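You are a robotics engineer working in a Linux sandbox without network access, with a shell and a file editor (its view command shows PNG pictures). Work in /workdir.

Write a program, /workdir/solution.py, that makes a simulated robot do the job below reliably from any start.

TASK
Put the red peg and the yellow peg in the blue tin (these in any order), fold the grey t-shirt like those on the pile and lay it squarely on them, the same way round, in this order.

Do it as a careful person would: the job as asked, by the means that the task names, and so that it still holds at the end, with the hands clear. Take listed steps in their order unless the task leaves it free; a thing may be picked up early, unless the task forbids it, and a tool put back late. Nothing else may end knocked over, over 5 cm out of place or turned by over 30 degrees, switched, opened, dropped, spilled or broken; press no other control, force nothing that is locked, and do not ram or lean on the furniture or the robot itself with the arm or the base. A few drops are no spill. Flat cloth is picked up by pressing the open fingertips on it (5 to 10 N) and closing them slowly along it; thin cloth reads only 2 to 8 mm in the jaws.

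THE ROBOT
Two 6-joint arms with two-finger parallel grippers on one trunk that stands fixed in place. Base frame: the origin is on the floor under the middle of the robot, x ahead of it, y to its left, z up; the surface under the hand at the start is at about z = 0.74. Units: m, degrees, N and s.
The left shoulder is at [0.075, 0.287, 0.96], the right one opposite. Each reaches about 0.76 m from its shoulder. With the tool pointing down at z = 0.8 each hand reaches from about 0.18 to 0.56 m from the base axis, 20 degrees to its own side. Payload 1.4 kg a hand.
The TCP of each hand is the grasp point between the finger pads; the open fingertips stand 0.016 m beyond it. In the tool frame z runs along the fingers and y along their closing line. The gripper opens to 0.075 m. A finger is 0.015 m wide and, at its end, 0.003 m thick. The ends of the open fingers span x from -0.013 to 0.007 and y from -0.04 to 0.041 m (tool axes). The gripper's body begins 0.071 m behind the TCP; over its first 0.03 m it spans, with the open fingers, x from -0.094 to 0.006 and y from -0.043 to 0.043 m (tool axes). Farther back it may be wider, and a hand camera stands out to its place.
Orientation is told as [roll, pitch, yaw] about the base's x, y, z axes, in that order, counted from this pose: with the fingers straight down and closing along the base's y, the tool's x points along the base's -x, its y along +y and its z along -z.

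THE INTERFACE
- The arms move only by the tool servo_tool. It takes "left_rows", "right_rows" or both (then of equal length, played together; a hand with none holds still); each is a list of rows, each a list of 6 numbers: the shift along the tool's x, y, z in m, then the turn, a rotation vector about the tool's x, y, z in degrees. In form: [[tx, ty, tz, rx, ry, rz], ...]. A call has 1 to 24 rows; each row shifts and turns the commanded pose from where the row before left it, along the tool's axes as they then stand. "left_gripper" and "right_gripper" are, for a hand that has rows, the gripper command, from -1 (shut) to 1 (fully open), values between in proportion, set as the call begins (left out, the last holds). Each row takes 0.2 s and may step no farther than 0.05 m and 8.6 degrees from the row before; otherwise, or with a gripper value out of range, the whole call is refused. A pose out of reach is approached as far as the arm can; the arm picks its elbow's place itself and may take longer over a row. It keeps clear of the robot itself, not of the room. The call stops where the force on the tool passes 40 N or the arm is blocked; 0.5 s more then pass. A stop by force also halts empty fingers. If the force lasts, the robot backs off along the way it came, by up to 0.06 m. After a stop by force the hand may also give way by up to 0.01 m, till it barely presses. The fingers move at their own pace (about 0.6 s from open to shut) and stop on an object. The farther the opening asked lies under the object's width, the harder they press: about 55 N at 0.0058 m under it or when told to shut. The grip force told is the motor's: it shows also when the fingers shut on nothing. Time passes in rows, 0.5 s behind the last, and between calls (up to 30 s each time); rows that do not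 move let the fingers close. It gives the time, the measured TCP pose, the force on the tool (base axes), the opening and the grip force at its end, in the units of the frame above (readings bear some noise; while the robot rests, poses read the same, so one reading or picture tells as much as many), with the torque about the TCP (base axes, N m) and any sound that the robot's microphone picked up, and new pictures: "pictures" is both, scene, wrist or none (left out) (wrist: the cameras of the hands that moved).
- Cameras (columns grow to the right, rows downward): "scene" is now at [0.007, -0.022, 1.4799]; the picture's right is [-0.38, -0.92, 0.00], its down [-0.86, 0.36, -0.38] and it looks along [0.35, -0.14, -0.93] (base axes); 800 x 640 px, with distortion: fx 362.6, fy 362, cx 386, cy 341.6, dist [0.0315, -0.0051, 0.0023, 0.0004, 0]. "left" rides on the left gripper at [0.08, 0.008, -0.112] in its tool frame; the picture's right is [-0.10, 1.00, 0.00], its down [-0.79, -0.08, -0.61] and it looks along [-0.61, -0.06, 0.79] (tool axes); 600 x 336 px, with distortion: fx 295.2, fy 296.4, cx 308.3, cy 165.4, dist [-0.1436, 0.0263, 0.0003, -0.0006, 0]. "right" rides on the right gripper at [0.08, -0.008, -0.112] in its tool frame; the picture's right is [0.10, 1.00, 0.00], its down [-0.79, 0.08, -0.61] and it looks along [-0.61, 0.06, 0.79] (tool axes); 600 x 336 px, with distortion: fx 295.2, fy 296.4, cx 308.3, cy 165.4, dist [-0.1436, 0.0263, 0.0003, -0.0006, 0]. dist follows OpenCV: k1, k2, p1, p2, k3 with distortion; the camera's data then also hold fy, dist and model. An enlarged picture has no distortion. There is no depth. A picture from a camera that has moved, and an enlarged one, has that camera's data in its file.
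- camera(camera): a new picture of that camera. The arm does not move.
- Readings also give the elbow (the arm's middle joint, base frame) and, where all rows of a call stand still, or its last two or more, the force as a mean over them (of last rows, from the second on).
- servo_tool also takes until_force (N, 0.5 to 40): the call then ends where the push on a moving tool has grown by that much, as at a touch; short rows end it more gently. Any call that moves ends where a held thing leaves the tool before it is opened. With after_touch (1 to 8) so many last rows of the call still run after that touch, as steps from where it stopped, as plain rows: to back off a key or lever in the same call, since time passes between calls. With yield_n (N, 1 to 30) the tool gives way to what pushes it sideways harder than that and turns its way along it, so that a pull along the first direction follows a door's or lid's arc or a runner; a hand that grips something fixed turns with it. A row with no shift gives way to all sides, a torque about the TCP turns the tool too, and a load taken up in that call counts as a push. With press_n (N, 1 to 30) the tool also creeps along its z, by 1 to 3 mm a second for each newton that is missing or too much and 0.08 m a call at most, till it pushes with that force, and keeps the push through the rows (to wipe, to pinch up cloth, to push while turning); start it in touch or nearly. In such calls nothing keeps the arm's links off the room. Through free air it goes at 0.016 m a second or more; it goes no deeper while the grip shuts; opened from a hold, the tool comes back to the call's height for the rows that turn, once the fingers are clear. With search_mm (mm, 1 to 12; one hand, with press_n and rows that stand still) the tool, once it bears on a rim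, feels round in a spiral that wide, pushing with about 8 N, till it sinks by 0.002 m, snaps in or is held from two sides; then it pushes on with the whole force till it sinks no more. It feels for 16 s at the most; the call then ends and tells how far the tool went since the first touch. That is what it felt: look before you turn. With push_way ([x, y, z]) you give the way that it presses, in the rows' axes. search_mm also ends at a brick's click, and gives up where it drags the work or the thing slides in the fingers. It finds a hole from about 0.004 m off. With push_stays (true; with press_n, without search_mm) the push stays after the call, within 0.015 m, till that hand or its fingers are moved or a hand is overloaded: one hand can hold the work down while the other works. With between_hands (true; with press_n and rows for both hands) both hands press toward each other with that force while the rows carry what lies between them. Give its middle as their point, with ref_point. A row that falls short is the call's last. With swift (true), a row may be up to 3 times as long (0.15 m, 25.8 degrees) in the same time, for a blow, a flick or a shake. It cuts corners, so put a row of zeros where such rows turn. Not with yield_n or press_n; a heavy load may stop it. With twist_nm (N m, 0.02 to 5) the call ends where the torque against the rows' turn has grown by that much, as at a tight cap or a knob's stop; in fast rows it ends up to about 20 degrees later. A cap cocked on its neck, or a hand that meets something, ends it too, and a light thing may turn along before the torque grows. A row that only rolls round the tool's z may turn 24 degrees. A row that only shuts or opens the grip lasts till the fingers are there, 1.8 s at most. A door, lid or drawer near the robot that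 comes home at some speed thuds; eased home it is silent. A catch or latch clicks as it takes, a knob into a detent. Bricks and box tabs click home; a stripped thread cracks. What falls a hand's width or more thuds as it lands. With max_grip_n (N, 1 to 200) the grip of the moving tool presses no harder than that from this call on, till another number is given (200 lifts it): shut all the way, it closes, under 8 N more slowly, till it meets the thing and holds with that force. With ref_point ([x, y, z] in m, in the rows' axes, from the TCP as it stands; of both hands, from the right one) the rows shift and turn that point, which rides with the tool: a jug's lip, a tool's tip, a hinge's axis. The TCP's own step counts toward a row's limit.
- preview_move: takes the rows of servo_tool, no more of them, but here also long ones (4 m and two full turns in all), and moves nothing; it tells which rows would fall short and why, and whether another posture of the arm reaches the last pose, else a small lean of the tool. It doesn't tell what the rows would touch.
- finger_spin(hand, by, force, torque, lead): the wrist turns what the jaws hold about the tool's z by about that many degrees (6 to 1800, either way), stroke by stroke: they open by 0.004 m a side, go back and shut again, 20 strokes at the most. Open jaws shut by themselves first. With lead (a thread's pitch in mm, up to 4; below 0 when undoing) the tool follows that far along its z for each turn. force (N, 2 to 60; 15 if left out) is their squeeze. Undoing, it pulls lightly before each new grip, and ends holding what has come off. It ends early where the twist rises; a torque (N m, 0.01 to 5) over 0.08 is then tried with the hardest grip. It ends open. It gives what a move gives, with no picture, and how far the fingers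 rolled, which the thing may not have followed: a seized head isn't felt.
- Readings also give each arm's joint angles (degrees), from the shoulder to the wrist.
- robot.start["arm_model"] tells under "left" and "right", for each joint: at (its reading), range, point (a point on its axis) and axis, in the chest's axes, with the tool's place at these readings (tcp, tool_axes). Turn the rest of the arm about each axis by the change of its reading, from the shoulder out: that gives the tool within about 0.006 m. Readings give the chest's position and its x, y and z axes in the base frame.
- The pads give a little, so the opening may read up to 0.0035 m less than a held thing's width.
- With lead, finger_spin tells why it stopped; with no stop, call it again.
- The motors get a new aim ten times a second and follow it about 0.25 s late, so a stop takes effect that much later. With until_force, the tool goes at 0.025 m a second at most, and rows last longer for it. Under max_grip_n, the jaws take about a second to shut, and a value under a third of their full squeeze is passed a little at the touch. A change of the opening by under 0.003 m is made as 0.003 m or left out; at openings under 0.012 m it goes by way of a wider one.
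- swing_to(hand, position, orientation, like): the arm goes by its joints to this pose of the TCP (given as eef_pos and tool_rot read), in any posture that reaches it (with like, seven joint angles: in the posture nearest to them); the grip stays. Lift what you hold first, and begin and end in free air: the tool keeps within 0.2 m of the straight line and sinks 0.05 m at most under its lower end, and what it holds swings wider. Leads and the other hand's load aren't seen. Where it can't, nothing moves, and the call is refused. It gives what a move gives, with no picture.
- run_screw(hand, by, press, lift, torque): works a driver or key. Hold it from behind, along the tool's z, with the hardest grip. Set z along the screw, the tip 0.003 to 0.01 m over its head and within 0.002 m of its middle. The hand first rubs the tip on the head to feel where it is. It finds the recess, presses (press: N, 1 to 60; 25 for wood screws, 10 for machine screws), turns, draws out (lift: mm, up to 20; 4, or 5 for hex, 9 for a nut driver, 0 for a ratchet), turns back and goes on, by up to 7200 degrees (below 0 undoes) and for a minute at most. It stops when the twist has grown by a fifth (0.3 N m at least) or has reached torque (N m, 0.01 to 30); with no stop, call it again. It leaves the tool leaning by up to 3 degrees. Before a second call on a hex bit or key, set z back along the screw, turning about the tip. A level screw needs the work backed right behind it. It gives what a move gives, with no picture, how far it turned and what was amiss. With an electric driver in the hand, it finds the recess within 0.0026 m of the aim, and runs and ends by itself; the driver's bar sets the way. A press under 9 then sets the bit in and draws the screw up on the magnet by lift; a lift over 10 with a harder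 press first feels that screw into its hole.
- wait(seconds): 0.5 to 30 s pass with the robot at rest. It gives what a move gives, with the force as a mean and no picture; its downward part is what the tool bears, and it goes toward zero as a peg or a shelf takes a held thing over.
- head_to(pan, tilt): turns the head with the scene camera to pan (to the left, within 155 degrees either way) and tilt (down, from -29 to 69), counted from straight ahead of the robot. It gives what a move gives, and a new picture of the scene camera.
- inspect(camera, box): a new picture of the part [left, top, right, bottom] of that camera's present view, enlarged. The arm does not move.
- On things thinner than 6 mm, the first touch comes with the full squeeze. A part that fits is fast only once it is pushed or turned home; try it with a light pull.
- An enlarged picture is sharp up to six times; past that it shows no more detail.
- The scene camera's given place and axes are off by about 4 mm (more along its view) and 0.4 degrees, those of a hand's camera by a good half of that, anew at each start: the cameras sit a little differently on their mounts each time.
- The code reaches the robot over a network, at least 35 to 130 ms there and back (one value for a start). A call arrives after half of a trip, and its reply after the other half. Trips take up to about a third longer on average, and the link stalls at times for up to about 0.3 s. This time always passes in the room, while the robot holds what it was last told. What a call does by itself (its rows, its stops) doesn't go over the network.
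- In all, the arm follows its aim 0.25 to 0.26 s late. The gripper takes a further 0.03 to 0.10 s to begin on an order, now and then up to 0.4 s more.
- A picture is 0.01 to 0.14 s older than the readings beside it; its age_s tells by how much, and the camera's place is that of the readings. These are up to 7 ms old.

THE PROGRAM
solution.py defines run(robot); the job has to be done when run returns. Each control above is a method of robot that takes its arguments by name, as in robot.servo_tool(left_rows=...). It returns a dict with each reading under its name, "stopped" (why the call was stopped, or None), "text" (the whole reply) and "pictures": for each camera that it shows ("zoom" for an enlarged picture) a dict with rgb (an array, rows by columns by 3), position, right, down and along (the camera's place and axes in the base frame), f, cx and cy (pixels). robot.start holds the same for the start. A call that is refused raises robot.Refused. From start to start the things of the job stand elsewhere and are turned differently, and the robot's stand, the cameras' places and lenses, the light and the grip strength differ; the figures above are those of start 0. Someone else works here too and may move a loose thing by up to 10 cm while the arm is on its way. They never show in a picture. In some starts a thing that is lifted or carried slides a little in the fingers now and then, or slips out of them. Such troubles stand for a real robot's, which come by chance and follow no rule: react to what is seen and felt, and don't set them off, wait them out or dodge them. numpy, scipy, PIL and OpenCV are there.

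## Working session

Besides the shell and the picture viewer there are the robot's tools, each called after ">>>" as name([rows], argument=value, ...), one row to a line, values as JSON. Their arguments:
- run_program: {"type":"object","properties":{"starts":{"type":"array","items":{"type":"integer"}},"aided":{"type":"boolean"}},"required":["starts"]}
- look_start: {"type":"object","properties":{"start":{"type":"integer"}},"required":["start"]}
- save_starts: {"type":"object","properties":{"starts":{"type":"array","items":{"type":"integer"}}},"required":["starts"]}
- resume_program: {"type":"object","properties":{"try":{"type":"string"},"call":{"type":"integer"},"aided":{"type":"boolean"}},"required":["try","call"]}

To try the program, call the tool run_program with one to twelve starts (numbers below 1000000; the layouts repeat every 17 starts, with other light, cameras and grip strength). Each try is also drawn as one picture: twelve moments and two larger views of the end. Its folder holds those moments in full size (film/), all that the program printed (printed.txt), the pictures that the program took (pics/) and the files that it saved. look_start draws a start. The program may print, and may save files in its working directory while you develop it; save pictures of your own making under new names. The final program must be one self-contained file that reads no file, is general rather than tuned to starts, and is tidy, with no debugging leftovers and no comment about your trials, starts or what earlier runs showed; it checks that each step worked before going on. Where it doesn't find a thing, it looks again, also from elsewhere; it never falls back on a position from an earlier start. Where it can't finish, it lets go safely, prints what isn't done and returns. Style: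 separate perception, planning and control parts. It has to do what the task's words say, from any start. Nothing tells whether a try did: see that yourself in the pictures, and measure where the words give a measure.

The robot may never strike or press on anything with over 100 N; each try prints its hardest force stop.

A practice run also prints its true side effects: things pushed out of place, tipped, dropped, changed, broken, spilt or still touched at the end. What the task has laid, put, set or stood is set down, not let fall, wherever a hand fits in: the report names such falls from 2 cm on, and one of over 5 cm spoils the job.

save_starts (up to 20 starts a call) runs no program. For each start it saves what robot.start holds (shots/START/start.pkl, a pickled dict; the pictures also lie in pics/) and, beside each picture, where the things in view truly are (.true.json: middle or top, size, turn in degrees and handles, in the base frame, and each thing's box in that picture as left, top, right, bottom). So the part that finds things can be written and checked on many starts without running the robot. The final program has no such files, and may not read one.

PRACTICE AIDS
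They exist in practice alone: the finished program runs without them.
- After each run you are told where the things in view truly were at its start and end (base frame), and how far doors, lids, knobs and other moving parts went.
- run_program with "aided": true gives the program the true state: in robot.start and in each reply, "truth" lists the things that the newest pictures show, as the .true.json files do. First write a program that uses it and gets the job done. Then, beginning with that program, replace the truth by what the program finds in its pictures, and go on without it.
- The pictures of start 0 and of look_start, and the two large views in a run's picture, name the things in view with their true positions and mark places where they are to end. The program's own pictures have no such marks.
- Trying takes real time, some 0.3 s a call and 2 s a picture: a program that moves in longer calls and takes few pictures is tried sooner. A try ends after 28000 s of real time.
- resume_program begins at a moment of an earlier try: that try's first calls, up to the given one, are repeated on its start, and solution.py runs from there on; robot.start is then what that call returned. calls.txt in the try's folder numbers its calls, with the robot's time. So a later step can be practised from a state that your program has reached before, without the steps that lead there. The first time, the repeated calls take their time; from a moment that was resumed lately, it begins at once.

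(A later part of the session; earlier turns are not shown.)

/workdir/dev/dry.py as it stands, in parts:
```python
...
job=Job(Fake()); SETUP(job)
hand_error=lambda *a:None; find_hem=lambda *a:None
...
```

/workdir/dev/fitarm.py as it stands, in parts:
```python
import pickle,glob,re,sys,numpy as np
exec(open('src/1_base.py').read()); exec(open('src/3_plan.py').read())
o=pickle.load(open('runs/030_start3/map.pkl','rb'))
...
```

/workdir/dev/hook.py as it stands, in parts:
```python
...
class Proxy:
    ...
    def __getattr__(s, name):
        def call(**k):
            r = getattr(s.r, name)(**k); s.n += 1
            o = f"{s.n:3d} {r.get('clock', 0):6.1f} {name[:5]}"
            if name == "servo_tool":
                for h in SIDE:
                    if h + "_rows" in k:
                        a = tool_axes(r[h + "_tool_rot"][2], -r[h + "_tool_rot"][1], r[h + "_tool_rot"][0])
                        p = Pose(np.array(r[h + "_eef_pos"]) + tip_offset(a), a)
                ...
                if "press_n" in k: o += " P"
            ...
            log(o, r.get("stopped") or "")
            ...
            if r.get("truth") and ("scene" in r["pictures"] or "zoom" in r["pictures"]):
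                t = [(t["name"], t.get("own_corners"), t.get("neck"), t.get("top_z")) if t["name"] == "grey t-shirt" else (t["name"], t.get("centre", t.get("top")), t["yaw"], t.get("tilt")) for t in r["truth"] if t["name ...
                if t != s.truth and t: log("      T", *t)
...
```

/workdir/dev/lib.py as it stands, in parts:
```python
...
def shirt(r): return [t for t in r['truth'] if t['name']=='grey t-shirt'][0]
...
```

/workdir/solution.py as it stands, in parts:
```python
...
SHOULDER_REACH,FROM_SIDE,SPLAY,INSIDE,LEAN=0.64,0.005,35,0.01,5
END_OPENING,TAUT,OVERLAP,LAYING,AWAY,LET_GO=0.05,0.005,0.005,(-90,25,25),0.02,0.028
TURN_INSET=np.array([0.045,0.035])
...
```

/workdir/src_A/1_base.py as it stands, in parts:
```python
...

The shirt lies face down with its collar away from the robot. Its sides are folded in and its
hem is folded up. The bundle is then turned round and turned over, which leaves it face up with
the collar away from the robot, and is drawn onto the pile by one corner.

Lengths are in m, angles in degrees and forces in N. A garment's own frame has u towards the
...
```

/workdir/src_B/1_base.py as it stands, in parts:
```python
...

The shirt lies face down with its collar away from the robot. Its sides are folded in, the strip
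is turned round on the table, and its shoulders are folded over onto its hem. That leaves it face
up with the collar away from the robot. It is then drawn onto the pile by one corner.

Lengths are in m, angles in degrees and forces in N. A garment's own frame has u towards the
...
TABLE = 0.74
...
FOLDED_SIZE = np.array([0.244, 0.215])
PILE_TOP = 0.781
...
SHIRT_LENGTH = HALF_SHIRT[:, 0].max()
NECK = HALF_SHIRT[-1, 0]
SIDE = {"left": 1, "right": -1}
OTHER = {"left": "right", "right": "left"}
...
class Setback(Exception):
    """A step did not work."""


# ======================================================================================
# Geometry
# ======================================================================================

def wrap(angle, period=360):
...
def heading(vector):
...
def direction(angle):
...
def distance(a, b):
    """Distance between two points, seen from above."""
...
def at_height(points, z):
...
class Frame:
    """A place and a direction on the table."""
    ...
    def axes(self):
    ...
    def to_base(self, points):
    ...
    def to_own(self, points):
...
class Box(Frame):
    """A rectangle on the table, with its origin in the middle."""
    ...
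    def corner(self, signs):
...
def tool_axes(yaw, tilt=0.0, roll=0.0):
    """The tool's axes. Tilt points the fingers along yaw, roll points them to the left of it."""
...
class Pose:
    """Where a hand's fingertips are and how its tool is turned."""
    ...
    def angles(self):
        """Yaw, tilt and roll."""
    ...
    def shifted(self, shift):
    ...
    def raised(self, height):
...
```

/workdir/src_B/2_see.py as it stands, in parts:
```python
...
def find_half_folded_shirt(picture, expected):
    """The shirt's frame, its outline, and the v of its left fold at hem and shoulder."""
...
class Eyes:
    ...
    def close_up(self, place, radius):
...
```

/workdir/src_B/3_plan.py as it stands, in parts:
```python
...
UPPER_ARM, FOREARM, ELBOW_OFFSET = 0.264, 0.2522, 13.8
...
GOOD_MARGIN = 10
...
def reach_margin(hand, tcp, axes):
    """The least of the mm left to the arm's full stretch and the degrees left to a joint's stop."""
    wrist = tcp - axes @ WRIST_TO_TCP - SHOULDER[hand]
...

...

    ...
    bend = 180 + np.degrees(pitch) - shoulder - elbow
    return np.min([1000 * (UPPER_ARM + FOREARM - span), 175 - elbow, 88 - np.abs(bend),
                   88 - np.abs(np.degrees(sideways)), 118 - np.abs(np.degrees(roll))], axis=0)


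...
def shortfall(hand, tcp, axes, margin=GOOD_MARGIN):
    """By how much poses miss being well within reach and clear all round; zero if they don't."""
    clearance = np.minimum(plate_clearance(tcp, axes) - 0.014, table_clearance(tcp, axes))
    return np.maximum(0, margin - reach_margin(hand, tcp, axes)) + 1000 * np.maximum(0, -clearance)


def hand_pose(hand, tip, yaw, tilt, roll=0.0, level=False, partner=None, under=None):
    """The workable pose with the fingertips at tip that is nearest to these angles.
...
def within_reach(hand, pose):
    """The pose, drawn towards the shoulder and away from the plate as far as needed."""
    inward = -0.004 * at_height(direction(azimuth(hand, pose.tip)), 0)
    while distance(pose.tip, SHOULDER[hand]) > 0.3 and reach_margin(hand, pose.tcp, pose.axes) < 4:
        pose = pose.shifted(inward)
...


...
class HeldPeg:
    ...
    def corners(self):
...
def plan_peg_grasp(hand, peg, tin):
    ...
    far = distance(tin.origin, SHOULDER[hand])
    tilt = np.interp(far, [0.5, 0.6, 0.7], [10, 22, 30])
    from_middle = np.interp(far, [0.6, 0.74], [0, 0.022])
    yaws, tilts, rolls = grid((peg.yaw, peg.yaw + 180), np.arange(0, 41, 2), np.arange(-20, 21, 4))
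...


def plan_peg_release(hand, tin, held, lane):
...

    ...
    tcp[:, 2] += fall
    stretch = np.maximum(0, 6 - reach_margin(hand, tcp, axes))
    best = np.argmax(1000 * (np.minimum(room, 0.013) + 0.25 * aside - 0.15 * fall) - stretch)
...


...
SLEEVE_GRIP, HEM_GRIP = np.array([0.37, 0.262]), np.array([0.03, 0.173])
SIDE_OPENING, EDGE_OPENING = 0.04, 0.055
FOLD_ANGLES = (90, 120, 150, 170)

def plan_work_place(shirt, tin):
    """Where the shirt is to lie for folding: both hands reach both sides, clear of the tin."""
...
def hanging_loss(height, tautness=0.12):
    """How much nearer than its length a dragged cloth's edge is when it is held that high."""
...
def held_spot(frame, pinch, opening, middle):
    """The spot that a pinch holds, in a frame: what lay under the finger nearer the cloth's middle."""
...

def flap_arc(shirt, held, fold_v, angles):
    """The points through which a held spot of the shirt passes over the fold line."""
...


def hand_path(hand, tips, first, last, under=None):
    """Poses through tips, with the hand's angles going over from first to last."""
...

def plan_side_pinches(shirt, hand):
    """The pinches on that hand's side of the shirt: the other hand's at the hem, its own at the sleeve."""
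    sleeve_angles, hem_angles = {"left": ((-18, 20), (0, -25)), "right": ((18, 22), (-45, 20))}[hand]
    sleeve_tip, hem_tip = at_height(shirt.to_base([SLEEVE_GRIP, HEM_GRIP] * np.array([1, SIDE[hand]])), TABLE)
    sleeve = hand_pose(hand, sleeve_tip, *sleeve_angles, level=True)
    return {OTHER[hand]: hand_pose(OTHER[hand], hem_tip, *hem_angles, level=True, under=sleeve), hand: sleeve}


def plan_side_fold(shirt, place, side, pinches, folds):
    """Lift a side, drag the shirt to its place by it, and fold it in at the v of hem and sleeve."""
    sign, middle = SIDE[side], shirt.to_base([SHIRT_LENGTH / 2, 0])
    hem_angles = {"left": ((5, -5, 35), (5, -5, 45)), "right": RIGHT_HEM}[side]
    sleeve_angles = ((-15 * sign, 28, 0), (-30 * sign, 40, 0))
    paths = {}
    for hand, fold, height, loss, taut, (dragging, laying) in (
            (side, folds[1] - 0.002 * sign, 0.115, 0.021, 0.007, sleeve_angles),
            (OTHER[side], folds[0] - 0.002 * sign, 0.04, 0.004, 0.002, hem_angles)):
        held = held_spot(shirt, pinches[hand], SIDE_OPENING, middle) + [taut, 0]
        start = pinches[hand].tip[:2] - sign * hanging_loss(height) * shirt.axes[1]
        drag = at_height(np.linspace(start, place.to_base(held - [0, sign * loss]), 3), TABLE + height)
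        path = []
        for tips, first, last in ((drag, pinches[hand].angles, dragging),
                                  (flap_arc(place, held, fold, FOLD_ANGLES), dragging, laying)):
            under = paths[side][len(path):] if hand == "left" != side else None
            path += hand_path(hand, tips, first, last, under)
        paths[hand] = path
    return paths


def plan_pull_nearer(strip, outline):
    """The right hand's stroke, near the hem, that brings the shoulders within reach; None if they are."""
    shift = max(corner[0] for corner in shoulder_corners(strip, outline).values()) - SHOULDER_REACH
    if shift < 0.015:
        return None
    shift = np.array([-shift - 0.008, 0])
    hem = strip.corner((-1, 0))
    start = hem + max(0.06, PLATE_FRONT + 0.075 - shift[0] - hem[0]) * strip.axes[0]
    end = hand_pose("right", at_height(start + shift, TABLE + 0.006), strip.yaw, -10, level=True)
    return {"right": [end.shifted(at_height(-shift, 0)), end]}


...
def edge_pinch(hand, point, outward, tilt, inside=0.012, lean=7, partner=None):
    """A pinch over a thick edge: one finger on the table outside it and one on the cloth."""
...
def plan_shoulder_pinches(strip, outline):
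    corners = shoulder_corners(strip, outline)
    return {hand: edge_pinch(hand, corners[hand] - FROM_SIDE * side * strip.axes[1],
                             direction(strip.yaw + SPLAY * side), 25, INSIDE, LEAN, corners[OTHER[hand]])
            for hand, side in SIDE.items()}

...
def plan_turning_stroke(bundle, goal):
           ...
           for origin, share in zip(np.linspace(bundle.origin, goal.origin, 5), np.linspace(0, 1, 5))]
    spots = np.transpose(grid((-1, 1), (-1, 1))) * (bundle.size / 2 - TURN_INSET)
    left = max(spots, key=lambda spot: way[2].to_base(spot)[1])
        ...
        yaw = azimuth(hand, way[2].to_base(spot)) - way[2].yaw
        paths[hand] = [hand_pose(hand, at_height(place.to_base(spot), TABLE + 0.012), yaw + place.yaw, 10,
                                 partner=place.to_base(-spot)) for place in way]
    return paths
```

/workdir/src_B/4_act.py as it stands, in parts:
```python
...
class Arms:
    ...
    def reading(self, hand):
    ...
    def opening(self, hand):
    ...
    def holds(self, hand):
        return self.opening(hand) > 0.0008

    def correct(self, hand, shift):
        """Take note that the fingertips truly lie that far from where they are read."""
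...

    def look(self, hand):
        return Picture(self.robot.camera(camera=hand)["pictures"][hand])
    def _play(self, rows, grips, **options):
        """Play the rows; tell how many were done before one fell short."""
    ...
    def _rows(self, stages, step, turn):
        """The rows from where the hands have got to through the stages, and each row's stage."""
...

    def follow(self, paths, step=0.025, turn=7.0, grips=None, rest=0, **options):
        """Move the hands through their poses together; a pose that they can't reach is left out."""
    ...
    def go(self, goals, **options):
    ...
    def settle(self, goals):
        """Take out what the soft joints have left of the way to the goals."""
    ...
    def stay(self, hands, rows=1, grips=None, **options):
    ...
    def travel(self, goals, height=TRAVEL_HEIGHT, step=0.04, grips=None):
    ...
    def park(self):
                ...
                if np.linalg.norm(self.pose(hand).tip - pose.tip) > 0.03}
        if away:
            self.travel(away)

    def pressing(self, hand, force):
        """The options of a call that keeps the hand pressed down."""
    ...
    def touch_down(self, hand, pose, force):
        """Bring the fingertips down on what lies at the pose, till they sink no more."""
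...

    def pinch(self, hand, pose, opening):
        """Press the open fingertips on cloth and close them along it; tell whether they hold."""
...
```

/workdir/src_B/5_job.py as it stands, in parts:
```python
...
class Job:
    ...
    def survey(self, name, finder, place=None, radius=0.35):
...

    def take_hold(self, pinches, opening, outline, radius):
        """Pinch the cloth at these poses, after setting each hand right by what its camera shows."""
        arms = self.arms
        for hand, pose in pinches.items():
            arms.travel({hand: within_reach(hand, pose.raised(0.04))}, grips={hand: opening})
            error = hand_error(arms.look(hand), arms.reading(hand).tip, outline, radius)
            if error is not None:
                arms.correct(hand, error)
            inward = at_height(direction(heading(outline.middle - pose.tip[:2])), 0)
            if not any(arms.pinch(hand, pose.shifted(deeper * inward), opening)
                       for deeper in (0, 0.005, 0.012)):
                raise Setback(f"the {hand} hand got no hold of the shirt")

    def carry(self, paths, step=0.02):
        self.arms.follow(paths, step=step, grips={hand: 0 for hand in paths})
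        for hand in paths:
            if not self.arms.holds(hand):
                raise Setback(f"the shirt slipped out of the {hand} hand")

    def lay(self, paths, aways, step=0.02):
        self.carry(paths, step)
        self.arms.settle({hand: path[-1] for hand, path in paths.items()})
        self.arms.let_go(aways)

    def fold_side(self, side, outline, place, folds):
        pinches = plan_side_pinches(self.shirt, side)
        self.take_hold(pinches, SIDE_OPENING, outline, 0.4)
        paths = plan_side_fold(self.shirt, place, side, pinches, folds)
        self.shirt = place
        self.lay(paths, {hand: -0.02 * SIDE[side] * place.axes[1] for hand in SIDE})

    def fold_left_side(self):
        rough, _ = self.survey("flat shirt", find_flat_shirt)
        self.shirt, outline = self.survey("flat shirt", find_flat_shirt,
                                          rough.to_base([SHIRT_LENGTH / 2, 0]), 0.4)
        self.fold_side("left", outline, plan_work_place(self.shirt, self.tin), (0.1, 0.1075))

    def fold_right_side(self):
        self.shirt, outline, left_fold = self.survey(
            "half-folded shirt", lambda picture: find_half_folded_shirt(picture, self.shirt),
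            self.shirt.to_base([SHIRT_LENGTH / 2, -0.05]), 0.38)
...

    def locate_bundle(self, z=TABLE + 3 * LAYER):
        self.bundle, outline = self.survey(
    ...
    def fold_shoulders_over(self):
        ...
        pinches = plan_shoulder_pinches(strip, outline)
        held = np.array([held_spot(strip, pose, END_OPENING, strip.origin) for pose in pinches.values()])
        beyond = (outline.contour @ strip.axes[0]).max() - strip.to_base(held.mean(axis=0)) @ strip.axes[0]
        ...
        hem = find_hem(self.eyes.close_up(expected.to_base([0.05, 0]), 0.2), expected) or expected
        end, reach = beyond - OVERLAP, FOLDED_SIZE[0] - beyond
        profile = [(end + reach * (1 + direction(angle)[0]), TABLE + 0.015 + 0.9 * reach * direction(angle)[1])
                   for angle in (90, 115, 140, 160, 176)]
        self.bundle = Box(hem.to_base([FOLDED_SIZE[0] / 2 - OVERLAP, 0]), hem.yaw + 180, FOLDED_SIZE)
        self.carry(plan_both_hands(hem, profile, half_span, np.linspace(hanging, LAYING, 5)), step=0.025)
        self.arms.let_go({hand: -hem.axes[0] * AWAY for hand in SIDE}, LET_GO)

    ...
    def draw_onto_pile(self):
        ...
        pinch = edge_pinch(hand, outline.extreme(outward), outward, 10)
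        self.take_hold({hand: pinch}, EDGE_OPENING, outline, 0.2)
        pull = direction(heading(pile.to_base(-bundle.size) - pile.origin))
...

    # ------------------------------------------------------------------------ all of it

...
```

```bash
cd /workdir && python - <<'E'
import re
def sub(path,a,b,n=1):
    s=open(path).read(); assert s.count(a)>=1,(path,a); open(path,'w').write(s.replace(a,b) if n==0 else s.replace(a,b,n))
P='src/3_plan.py'
sub('src/1_base.py','''The shirt lies face down with its collar away from the robot. Its sides are folded in, the strip
is turned round on the table, and its shoulders are folded over onto its hem. That leaves it face
up with the collar away from the robot. It is then drawn onto the pile by one corner.
''','''The shirt lies face down with its collar away from the robot. Its sides are folded in and its
shoulders are folded over onto its hem, which leaves it face up. It is then turned round on the
table, slid beside the pile and drawn onto the pile by one corner.
''')
sub('src/1_base.py','''    """A step did not work."""
''','''    """A step did not work."""


class Slip(Setback):
    """Cloth has slipped out of a hand."""
''')
sub(P,'''    """The least of the mm left to the arm's full stretch and the degrees left to a joint's stop."""''',
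'''    """The degrees left to the nearest joint stop; 1.7 mm left to full stretch count as one."""''')
sub(P,"np.min([1000 * (UPPER_ARM","np.min([600 * (UPPER_ARM")
sub(P,"np.maximum(0, margin - reach_margin(hand, tcp, axes)) + 1000","1.5 * np.maximum(0, margin - reach_margin(hand, tcp, axes)) + 1000")
sub(P,"[10, 22, 30])","[10, 22, 36])")
sub(P,"[0.6, 0.74], [0, 0.022]","[0.6, 0.75], [0, 0.025]")
sub(P,"stretch = np.maximum(0, 6 - reach_margin(hand, tcp, axes))","stretch = 1.7 * np.maximum(0, 3.6 - reach_margin(hand, tcp, axes))")
sub(P,"reach_margin(hand, pose.tcp, pose.axes) < 4:","reach_margin(hand, pose.tcp, pose.axes) < 3:")
s=open(P).read()
a=s.index('def plan_side_pinches'); b=s.index('def plan_pull_nearer')
s=s[:a]+'''def plan_side_pinches(shirt, hand):
    """The pinches on that hand's side of the shirt: the other hand's at the hem, its own at the sleeve."""
    sleeve_angles, hem_angles, inset = {"left": ((-18, 20), (0, -25), 0), "right": ((18, 22), (-55, 25), 0.009)}[hand]
    spots = np.array([SLEEVE_GRIP, HEM_GRIP - [0, inset]]) * [1, SIDE[hand]]
    sleeve_tip, hem_tip = at_height(shirt.to_base(spots), TABLE)
    sleeve = hand_pose(hand, sleeve_tip, *sleeve_angles, level=True)
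    return {OTHER[hand]: hand_pose(OTHER[hand], hem_tip, *hem_angles, level=True, under=sleeve), hand: sleeve}


def plan_side_fold(shirt, place, side, pinches, folds):
    """Lift a side, drag the shirt to its place by it, and fold it in at the v of hem and sleeve."""
    sign, middle = SIDE[side], shirt.to_base([SHIRT_LENGTH / 2, 0])
    sleeve_angles = ((-15 * sign, 28, 0), (-30 * sign, 40, 0))
    if side == "left":
        hem_angles, hem_slack = ((5, -10, 35), (5, -12, 45)), 0.002
    else:
        yaw = pinches["left"].angles[0]
        hem_angles, hem_slack = ((yaw, 35, 0), (yaw, 42, -10)), 0.008
    paths = {}
    for hand, fold, height, loss, shift, (dragging, laying) in (
            (side, folds[1], 0.115, 0.021, 0.007, sleeve_angles),
            (OTHER[side], folds[0], 0.04, 0.004, hem_slack, hem_angles)):
        held = held_spot(shirt, pinches[hand], SIDE_OPENING, middle) + [shift, 0]
        start = pinches[hand].tip[:2] - sign * hanging_loss(height) * shirt.axes[1]
        drag = at_height(np.linspace(start, place.to_base(held - [0, sign * loss]), DRAG_POSES), TABLE + height)
        path = []
        for tips, first, last in ((drag, pinches[hand].angles, dragging),
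                                  (flap_arc(place, held, fold, FOLD_ANGLES), dragging, laying)):
            under = paths[side][len(path):] if hand == "left" != side else None
            path += hand_path(hand, tips, first, last, under)
        paths[hand] = path
    return paths


def plan_laying_back(hand, path, now, outward):
    """The way back along a side fold's path from where a hand has got to, to lay the side out flat."""
    reached = int(np.argmin([np.linalg.norm(pose.tip - now.tip) for pose in path]))
    back = path[DRAG_POSES - 1:reached][::-1] or [now]
    tip = back[-1].tip[:2] + hanging_loss(max(0, back[-1].tip[2] - TABLE)) * outward
    return back + [hand_pose(hand, at_height(tip, TABLE + 0.012), *back[-1].angles[:2])]


'''+s[b:]
s=s.replace("FOLD_ANGLES = (90, 120, 150, 170)","DRAG_POSES, FOLD_ANGLES = 3, (90, 120, 150, 170)\nSHOULDER_REACH = 0.6        # the x up to which the hands can take the shoulders")
s=s.replace("SIDE_OPENING, EDGE_OPENING = 0.04, 0.055","SIDE_OPENING, SHOULDER_OPENING, CORNER_OPENING = 0.04, 0.05, 0.055")
s=s.replace('''    return {hand: edge_pinch(hand, corners[hand] - FROM_SIDE * side * strip.axes[1],
                             direction(strip.yaw + SPLAY * side), 25, INSIDE, LEAN, corners[OTHER[hand]])''',
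'''    return {hand: edge_pinch(hand, corners[hand] - 0.014 * side * strip.axes[1],
                             direction(strip.yaw + 17 * side), 25, 0.01, 2, corners[OTHER[hand]])''')
s=s.replace("(bundle.size / 2 - TURN_INSET)","(bundle.size / 2 - [0.045, 0.035])")
s=s.replace('''        paths[hand] = [hand_pose(hand, at_height(place.to_base(spot), TABLE + 0.012), yaw + place.yaw, 10,
                                 partner=place.to_base(-spot)) for place in way]
    return paths
''','''        paths[hand] = [hand_pose(hand, at_height(place.to_base(spot * spread), TABLE + 0.012), yaw + place.yaw, 10,
                                 partner=place.to_base(-spot))
                       for place, spread in zip(way, (1, 1.03, 1.04, 1.04, 1.04))]
    return paths


def trailing_yaw(bundle, lever, way):
    """A bundle's yaw once it has been drawn through way, by the spot at lever from its centre."""
    yaw, inertia = bundle.yaw, (bundle.size ** 2).sum() / 12 + lever @ lever
    for step in np.repeat(np.diff(way, axis=0) / 10, 10, axis=0):
        arm = Frame(np.zeros(2), yaw).to_base(lever)
        yaw += np.degrees((arm[0] * step[1] - arm[1] * step[0]) / inertia)
    return yaw


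def plan_drawing_on(hand, bundle, outline, pile, pinch):
    """The way of the held corner, bent so that the bundle comes to trail square on the pile."""
    held = held_spot(bundle, pinch, CORNER_OPENING, bundle.origin)
    lever = held - bundle.to_own(outline.middle)
    start, end = bundle.to_base(held), pile.to_base(held)
    pull = direction(pile.yaw + heading(lever))
    bends = [end - 0.6 * distance(start, end) * pull + aside * direction(heading(pull) + 90)
             for aside in np.arange(-0.04, 0.041, 0.004)]
    bend = min(bends, key=lambda bend: abs(wrap(trailing_yaw(bundle, lever, [start, bend, end]) - pile.yaw)))
    tips = at_height([pinch.tip[:2] + 0.02 * pull, bend, (bend + end) / 2, end], PILE_TOP + 0.022)
    return hand_path(hand, tips, pinch.angles, (heading(pull) + 90, 25, 8)), pull

''')
open(P,'w').write(s)

A='src/4_act.py'
sub(A,'''        return self.opening(hand) > 0.0008
''','''        return self.opening(hand) > 0.0004 and self.reply[hand + "_grasp_force"] > 4.5
''')
sub(A,'''    def look(self, hand):''','''    def workable(self, hand, pose):
        """The pose, leant as far as it takes to stay within reach with the readings' error."""
        read = pose.shifted(-at_height(self.error[hand], 0))
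        if shortfall(hand, read.tcp, read.axes, GOOD_MARGIN - 3) < 1:
            return pose
        return Pose(pose.tip, hand_pose(hand, read.tip, *pose.angles, level=True).axes)

    def look(self, hand):''')
s=open(A).read()
a=s.index('    def follow'); b=s.index('    def go(')
s=s[:a]+'''    def follow(self, paths, step=0.025, turn=7.0, grips=None, rest=0, must_arrive=True, **options):
        """Move the hands through their poses together; a pose that they can't reach is left out."""
        stages = [dict(zip(paths, goals)) for goals in zip(*paths.values())]
        while stages:
            rows, stage_of_row = self._rows(stages, step, turn)
            done = self._play({hand: rows[hand] + [[0] * 6] * rest for hand in rows}, grips, **options)
            stages = stages[stage_of_row[done] + 1:] if done < len(stage_of_row) else []
        for hand, path in paths.items():
            if must_arrive and np.linalg.norm(self.pose(hand).tip - path[-1].tip) > 0.04:
                raise Setback(f"the {hand} hand did not get where it was sent")

'''+s[b:]
a=s.index('    def pinch')
s=s[:a]+'''    def pinch(self, hand, pose, opening, ground=TABLE):
        """Press the open fingertips on cloth and close them along it; tell whether they hold."""
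        pose = self.workable(hand, pose)
        self.go({hand: pose.raised(0.016)}, grips={hand: opening}, rest=1)
        for _ in range(2):
            if distance(self.pose(hand).tip, pose.tip) > 0.004:
                self.go({hand: pose.raised(0.014)}, rest=1)
        self.touch_down(hand, pose, 7)
        self.error[hand][2] += ground + 0.003 - self.pose(hand).tip[2]
        for width in (0.03, 0.012):
            if width < opening - 0.015:
                self.stay([hand], grips={hand: width}, **self.pressing(hand, 7))
        self.stay([hand], grips={hand: 0})
        return self.holds(hand)

    def carry(self, paths, step=0.02):
        """Take the held cloth along the paths."""
        paths = {hand: [self.workable(hand, pose) for pose in path] for hand, path in paths.items()}
        self.follow(paths, step=step, grips={hand: 0 for hand in paths}, must_arrive=False)
        for hand in paths:
            if not self.holds(hand):
                raise Slip(f"the shirt slipped out of the {hand} hand")
        self.settle({hand: path[-1] for hand, path in paths.items()})

    def rise(self, shifts):
        """Shift the hands a little, each its own way, and lift them clear."""
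        paths = {}
        for hand, shift in shifts.items():
            out = self.pose(hand).shifted(at_height(shift, 0.008))
            paths[hand] = [within_reach(hand, out),
                           self.workable(hand, hand_pose(hand, out.raised(0.06).tip, *out.angles))]
        self.follow(paths, must_arrive=False)

    def let_go(self, aways, opening=0.028):
        """Open the hands and draw them out of the cloth."""
        self.stay(aways, grips={hand: opening for hand in aways})
        self.rise(aways)

    def push_along(self, paths, opening, force=6):
        """Press the open fingertips on folded cloth and take it along the paths over the table."""
        self.travel({hand: path[0].raised(0.025) for hand, path in paths.items()},
                    grips={hand: opening for hand in paths})
        for hand, path in paths.items():
            self.touch_down(hand, path[0], force)
        offsets = {hand: self.pose(hand).tip - path[0].tip for hand, path in paths.items()}
        self.follow({hand: [pose.shifted(offsets[hand]) for pose in path[1:]] for hand, path in paths.items()},
                    step=0.015, turn=6.0, must_arrive=False, press_n=force)
        self.rise({hand: np.zeros(2) for hand in paths})

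'''
s=s.replace('''        if away:
            self.travel(away)
''','''        if not away:
            return
        try:
            self.travel(away)
        except Setback:
            for hand, pose in away.items():
                self.go({hand: self.pose(hand).shifted([0.02, 0, 0.04])}, must_arrive=False)
                self.travel({hand: pose})
''')
open(A,'w').write(s)

J='src/5_job.py'
s=open(J).read()
a=s.index('    def take_hold'); b=s.index('    def locate_bundle')
s=s[:a]+'''    def take_hold(self, pinches, opening, outline, radius):
        """Pinch the cloth at these poses, after setting each hand right by what its camera shows."""
        arms = self.arms
        for hand, pose in pinches.items():
            arms.travel({hand: within_reach(hand, pose.raised(0.04))}, grips={hand: opening})
            error = hand_error(arms.look(hand), arms.reading(hand).tip, outline, radius)
            if error is not None:
                arms.correct(hand, error)
            inward = at_height(direction(heading(outline.middle - pose.tip[:2])), 0)
            if not any(arms.pinch(hand, again, opening) for again in pinch_attempts(pose, inward)):
                raise Setback(f"the {hand} hand got no hold of the shirt")

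    def fold_side(self, side, outline, place, folds):
        arms, outward = self.arms, SIDE[side] * place.axes[1]
        pinches = plan_side_pinches(self.shirt, side)
        self.take_hold(pinches, SIDE_OPENING, outline, 0.4)
        paths = plan_side_fold(self.shirt, place, side, pinches, folds)
        self.shirt = place
        try:
            arms.carry(paths)
        except Slip:
            for hand in filter(arms.holds, SIDE):
                arms.rise({OTHER[hand]: np.zeros(2)})
                arms.carry({hand: plan_laying_back(hand, paths[hand], arms.pose(hand), outward)})
            raise
        arms.let_go({hand: -0.02 * outward for hand in SIDE})

    def fold_left_side(self):
        rough, _ = self.survey("flat shirt", find_flat_shirt)
        self.shirt, outline = self.survey("flat shirt", find_flat_shirt,
                                          rough.to_base([SHIRT_LENGTH / 2, 0]), 0.4)
        self.fold_side("left", outline, plan_work_place(self.shirt, self.tin), (0.104, 0.109))

    def fold_right_side(self):
        self.shirt, outline, left_fold = self.survey(
            "half-folded shirt", lambda picture: find_half_folded_shirt(picture, self.shirt),
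            self.shirt.to_base([SHIRT_LENGTH / 2, -0.05]), 0.38)
        fold = np.clip(np.interp(SLEEVE_GRIP[0], [0, NECK], left_fold) - FOLDED_SIZE[1] - 0.003, -0.12, -0.103)
        place = Frame(self.shirt.to_base([-0.01, -0.035]), self.shirt.yaw)
        self.bundle = Box(place.to_base([NECK / 2, 0]), place.yaw, np.array([NECK, FOLDED_SIZE[1]]))
        self.fold_side("right", outline, place, (-0.106, fold))

'''+s[b:]
s=s.replace("END_OPENING","SHOULDER_OPENING").replace("+ TAUT","+ 0.005").replace("beyond - OVERLAP","beyond - 0.005").replace("/ 2 - OVERLAP","/ 2 - 0.005")
s=s.replace("LAYING, 5","(-90, 25, 35), 5").replace("{hand: -hem.axes[0] * AWAY for hand in SIDE}, LET_GO","{hand: -0.02 * hem.axes[0] for hand in SIDE}")
s=s.replace("self.carry(","self.arms.carry(")
a=s.index('        self.take_hold({hand: pinch}'); b=s.index('    # ------------------------------------------------------------------------ all of it')
s=s[:a]+'''        self.take_hold({hand: pinch}, CORNER_OPENING, outline, 0.2)
        path, pull = plan_drawing_on(hand, bundle, outline, pile, pinch)
        self.bundle = Box(pile.origin, pile.yaw, bundle.size)
        self.arms.carry({hand: path}, step=0.015)
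        self.arms.let_go({hand: 0.017 * pull})

'''+s[b:]
open(J,'w').write(s)
sub(P,'''def flap_arc(''','''def pinch_attempts(pose, inward):
    """A pinch, then others farther in on the cloth with the hand leant a little either way."""
    yaw, tilt, roll = pose.angles
    inner_finger = np.sign(direction(yaw + 90) @ inward[:2])
    return [Pose(pose.tip + deeper * inward, tool_axes(yaw, tilt, roll - lean * inner_finger))
            for deeper, lean in ((0, 0), (0.004, 3), (0.01, -2))]


def flap_arc(''')
E
cat > dev/cfg.py <<'E'

TRACE="find_flat_shirt find_half_folded_shirt find_bundle find_pile find_hem plan_work_place tin_from_hand"
WATCH=("grey t-shirt","folded grey t-shirt")
STEPS=range(8)
def SETUP(job): pass
def FINISH(job): job.eyes.close_up(job.bundle.origin,0.28)
E
python - <<'E'
s=open('/workdir/dev/hook.py').read()
s=s.replace('t.get("own_corners"), t.get("neck"), t.get("top_z"))','t.get("own_corners"), t.get("neck"), t.get("top_z"), t.get("corners"), t.get("centre"))')
open('/workdir/dev/hook.py','w').write(s)
E
sh dev/mk.sh; python dev/dry.py 7 -0.23 0.184; python dev/dry.py 8 -0.13 0.284 '[2,3,4]'
```

```text
== fold the shirt's left side in
   r [ 0.21 -0.06  0.74](0, -25, 0)
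   l [0.55 0.03 0.74](-18, 20, 0)
   l [ 0.55 -0.01  0.86](-17, 29, -4) [0.58 0.05 0.86](-16, 27, 0) [0.6  0.12 0.86](-15, 28, 0) [0.6  0.01 0.86](-19, 37, 0) [ 0.6  -0.06  0.85](-23, 42, -4) [ 0.6  -0.11  0.8 ](-26, 49, 0) [ 0.6  -0.12  0.77](-30, 50, 0)
   r [ 0.21 -0.07  0.78](2, -20, 12) [ 0.24 -0.01  0.78](3, -15, 23) [0.26 0.05 0.78](5, -10, 35) [0.26 0.   0.79](5, -11, 38) [ 0.26 -0.02  0.78](5, -11, 40) [ 0.26 -0.04  0.77](5, -11, 42) [ 0.26 -0.04  0.75](5, -8, 45)
   l [ 0.6  -0.14  0.77](-30, 50, 0)!7 [ 0.6  -0.14  0.83](-30, 56, 0)
   r [ 0.26 -0.06  0.76](5, -8, 45) [ 0.26 -0.06  0.82](5, -8, 45)
== fold its right side in
   l [ 0.26 -0.26  0.74](-70, 43, 0)
   r [ 0.6  -0.36  0.74](18, 22, 0)
   r [ 0.6  -0.32  0.86](17, 24, 0) [ 0.6  -0.34  0.86](16, 26, 0) [ 0.59 -0.36  0.86](15, 28, 0) [ 0.59 -0.25  0.86](19, 31, 0) [ 0.59 -0.18  0.84](22, 34, 0) [ 0.59 -0.13  0.8 ](26, 37, 0) [ 0.59 -0.12  0.77](30, 40, 0)
   l [ 0.26 -0.25  0.78](-70, 44, 0) [ 0.27 -0.27  0.78](-70, 46, -4) [ 0.28 -0.29  0.78](-70, 49, -4) [ 0.28 -0.24  0.79](-70, 47, -2) [ 0.28 -0.22  0.78](-70, 46, -5) [ 0.28 -0.2   0.77](-70, 48, -7) [ 0.28 -0.19  0.75](-70, 48, -10)
   l [ 0.28 -0.17  0.76](-70, 48, -10) [ 0.28 -0.17  0.82](-70, 48, -10)
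   r [ 0.59 -0.1   0.77](30, 40, 0) [ 0.59 -0.1   0.83](30, 40, 0)
== fold its shoulders over
   r [ 0.34 -0.13  0.75](0, -10, 0)
   r [ 0.24 -0.13  0.75](0, -10, 0)
   r [ 0.24 -0.13  0.76](0, -10, 0) [ 0.24 -0.13  0.82](0, -10, 0)
   l [ 0.58 -0.05  0.75](-68, 43, -2)
   r [ 0.58 -0.22  0.75](73, 25, 2)
   l [ 0.57 -0.05  0.79](-70, 39, 2) [ 0.58 -0.05  0.88](-70, 39, 10) [ 0.59 -0.05  0.96](-70, 48, 14)
   r [ 0.57 -0.22  0.79](70, 33, -2) [ 0.58 -0.22  0.88](70, 31, -6) [ 0.59 -0.22  0.96](70, 32, -10)
   l [ 0.54 -0.05  0.92](-70, 34, 10) [ 0.46 -0.05  0.91](-75, 29, 16) [ 0.39 -0.05  0.86](-80, 27, 22) [ 0.36 -0.05  0.81](-85, 26, 29) [ 0.35 -0.05  0.77](-90, 25, 35)
   r [ 0.54 -0.22  0.92](70, 30, -10) [ 0.46 -0.22  0.91](75, 29, -16) [ 0.39 -0.22  0.86](80, 27, -22) [ 0.36 -0.22  0.81](85, 26, -29) [ 0.35 -0.22  0.77](90, 23, -35)
   l [ 0.33 -0.05  0.77](-90, 25, 35) [ 0.33 -0.05  0.83](-90, 25, 35)
   r [ 0.33 -0.22  0.77](90, 23, -35)!5 [ 0.33 -0.22  0.83](90, 23, -35)
== turn it round
   l [ 0.49 -0.06  0.76](-81, 20, 4)
   r [ 0.34 -0.21  0.76](-27, 10, 0)
   l [ 0.46 -0.02  0.76](-60, 10, 0) [0.43 0.01 0.76](-38, 10, 0) [0.39 0.03 0.76](-17, 10, 0) [0.36 0.03 0.76](4, 10, 0)
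   r [ 0.37 -0.21  0.76](-6, 10, 0) [ 0.41 -0.21  0.76](15, 10, 0) [ 0.46 -0.18  0.76](37, 10, 0) [ 0.5  -0.15  0.76](58, 10, 0)
   l [0.36 0.03 0.76](4, 10, 0) [0.36 0.03 0.82](4, 10, 0)
   r [ 0.5  -0.15  0.76](58, 10, 0) [ 0.5  -0.15  0.82](58, 10, 0)
   l [0.51 0.01 0.76](-76, 12, 4)
   r [ 0.35 -0.13  0.76](-22, 10, 0)
   l [0.48 0.04 0.76](-55, 10, 0) [0.44 0.05 0.76](-34, 10, 0) [0.4  0.05 0.76](-13, 10, 0) [0.36 0.03 0.76](9, 10, 0)
   r [ 0.38 -0.16  0.76](-1, 10, 0) [ 0.42 -0.17  0.76](21, 10, 0) [ 0.46 -0.17  0.76](42, 10, 0) [ 0.5  -0.15  0.76](63, 10, 0)
   l [0.36 0.03 0.76](9, 10, 0) [0.36 0.03 0.82](9, 10, 0)
   r [ 0.5  -0.15  0.76](63, 10, 0) [ 0.5  -0.15  0.82](63, 10, 0)
== bring it beside the pile
   r [ 0.43 -0.06  0.76](-12, 28, 0)
   r [ 0.61 -0.17  0.76](-12, 28, 0) [ 0.65 -0.43  0.76](-12, 30, 0)
   r [ 0.65 -0.43  0.77](-12, 30, 0) [ 0.65 -0.43  0.83](-12, 32, 0)
== lay it on the pile
   r [ 0.52 -0.5   0.75](-59, 10, 7)
   r [ 0.5  -0.51  0.8 ](-59, 14, 7) [ 0.43 -0.56  0.8 ](-59, 17, 8) [ 0.34 -0.61  0.8 ](-59, 21, 8) [ 0.25 -0.66  0.8 ](-59, 25, 8)
   r [ 0.24 -0.67  0.81](-59, 25, 8) [ 0.24 -0.67  0.87](-59, 25, 8)
== fold the shirt's left side in
   r [0.31 0.04 0.74](0, -21, 0)
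   l [0.65 0.13 0.74](-18, 32, 0)
   l [0.65 0.09 0.86](-17, 39, -4) [0.64 0.15 0.86](-16, 33, 0) [0.63 0.22 0.86](-15, 28, 0) [0.63 0.1  0.86](-19, 35, 0) [0.63 0.04 0.85](-22, 40, 0) [ 0.63 -0.01  0.8 ](-26, 43, 0) [ 0.63 -0.03  0.77](-30, 44, 0)
   r [0.31 0.03 0.78](2, -17, 12) [0.3  0.09 0.78](3, -14, 23) [0.3  0.14 0.78](5, -10, 35) [0.3  0.1  0.79](5, -11, 38) [0.3  0.07 0.78](5, -11, 40) [0.3  0.06 0.77](5, -11, 42) [0.3  0.05 0.75](5, -8, 45)
   l [ 0.63 -0.05  0.77](-30, 44, 0)!4 [ 0.63 -0.05  0.83](-30, 48, 0)
   r [0.3  0.03 0.76](5, -8, 45) [0.3  0.03 0.82](5, -8, 45)
== fold its right side in
   l [ 0.29 -0.17  0.74](-55, 25, 0)
   r [ 0.63 -0.27  0.74](18, 24, 0)
   r [ 0.63 -0.22  0.86](17, 29, 0) [ 0.63 -0.24  0.86](16, 27, 0) [ 0.62 -0.26  0.86](15, 28, 0) [ 0.62 -0.15  0.86](19, 31, 0) [ 0.62 -0.09  0.84](22, 34, 0) [ 0.62 -0.04  0.8 ](26, 37, 0) [ 0.62 -0.02  0.77](30, 40, 0)
   l [ 0.29 -0.16  0.78](-55, 28, 0) [ 0.3  -0.17  0.78](-55, 32, 0) [ 0.31 -0.19  0.78](-55, 35, 0) [ 0.31 -0.15  0.79](-55, 37, -2) [ 0.31 -0.12  0.78](-55, 39, -5) [ 0.31 -0.11  0.77](-55, 40, -7) [ 0.31 -0.1   0.75](-55, 42, -10)
   l [ 0.31 -0.08  0.76](-55, 42, -10) [ 0.31 -0.08  0.82](-55, 42, -10)
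   r [ 0.62 -0.    0.77](30, 40, 0) [ 0.62 -0.    0.83](30, 40, 0)
== fold its shoulders over
   r [ 0.37 -0.04  0.75](0, -10, 0)
   r [ 0.24 -0.04  0.75](0, -10, 0)
   r [ 0.24 -0.04  0.76](0, -10, 0) [ 0.24 -0.04  0.82](0, -10, 0)
   l [0.58 0.05 0.75](-68, 31, -2)
   r [ 0.58 -0.13  0.75](73, 27, 2)
   l [0.57 0.05 0.79](-70, 29, 2) [0.58 0.05 0.88](-70, 32, 6) [0.59 0.05 0.96](-70, 38, 14)
   r [ 0.57 -0.13  0.79](70, 29, -2) [ 0.58 -0.13  0.88](70, 30, -6) [ 0.59 -0.13  0.96](70, 30, -14)
   l [0.54 0.05 0.92](-70, 30, 10) [0.46 0.05 0.91](-75, 29, 16) [0.39 0.05 0.86](-80, 27, 22) [0.36 0.05 0.81](-85, 26, 29) [0.35 0.05 0.77](-90, 25, 35)
   r [ 0.54 -0.13  0.92](70, 30, -10) [ 0.46 -0.13  0.91](75, 29, -16) [ 0.39 -0.13  0.86](80, 27, -22) [ 0.36 -0.13  0.81](85, 26, -29) [ 0.35 -0.13  0.77](90, 25, -35)
   l [0.33 0.05 0.77](-90, 25, 35) [0.33 0.05 0.83](-90, 25, 35)
   r [ 0.33 -0.13  0.77](90, 25, -35) [ 0.33 -0.13  0.83](90, 25, -35)
```

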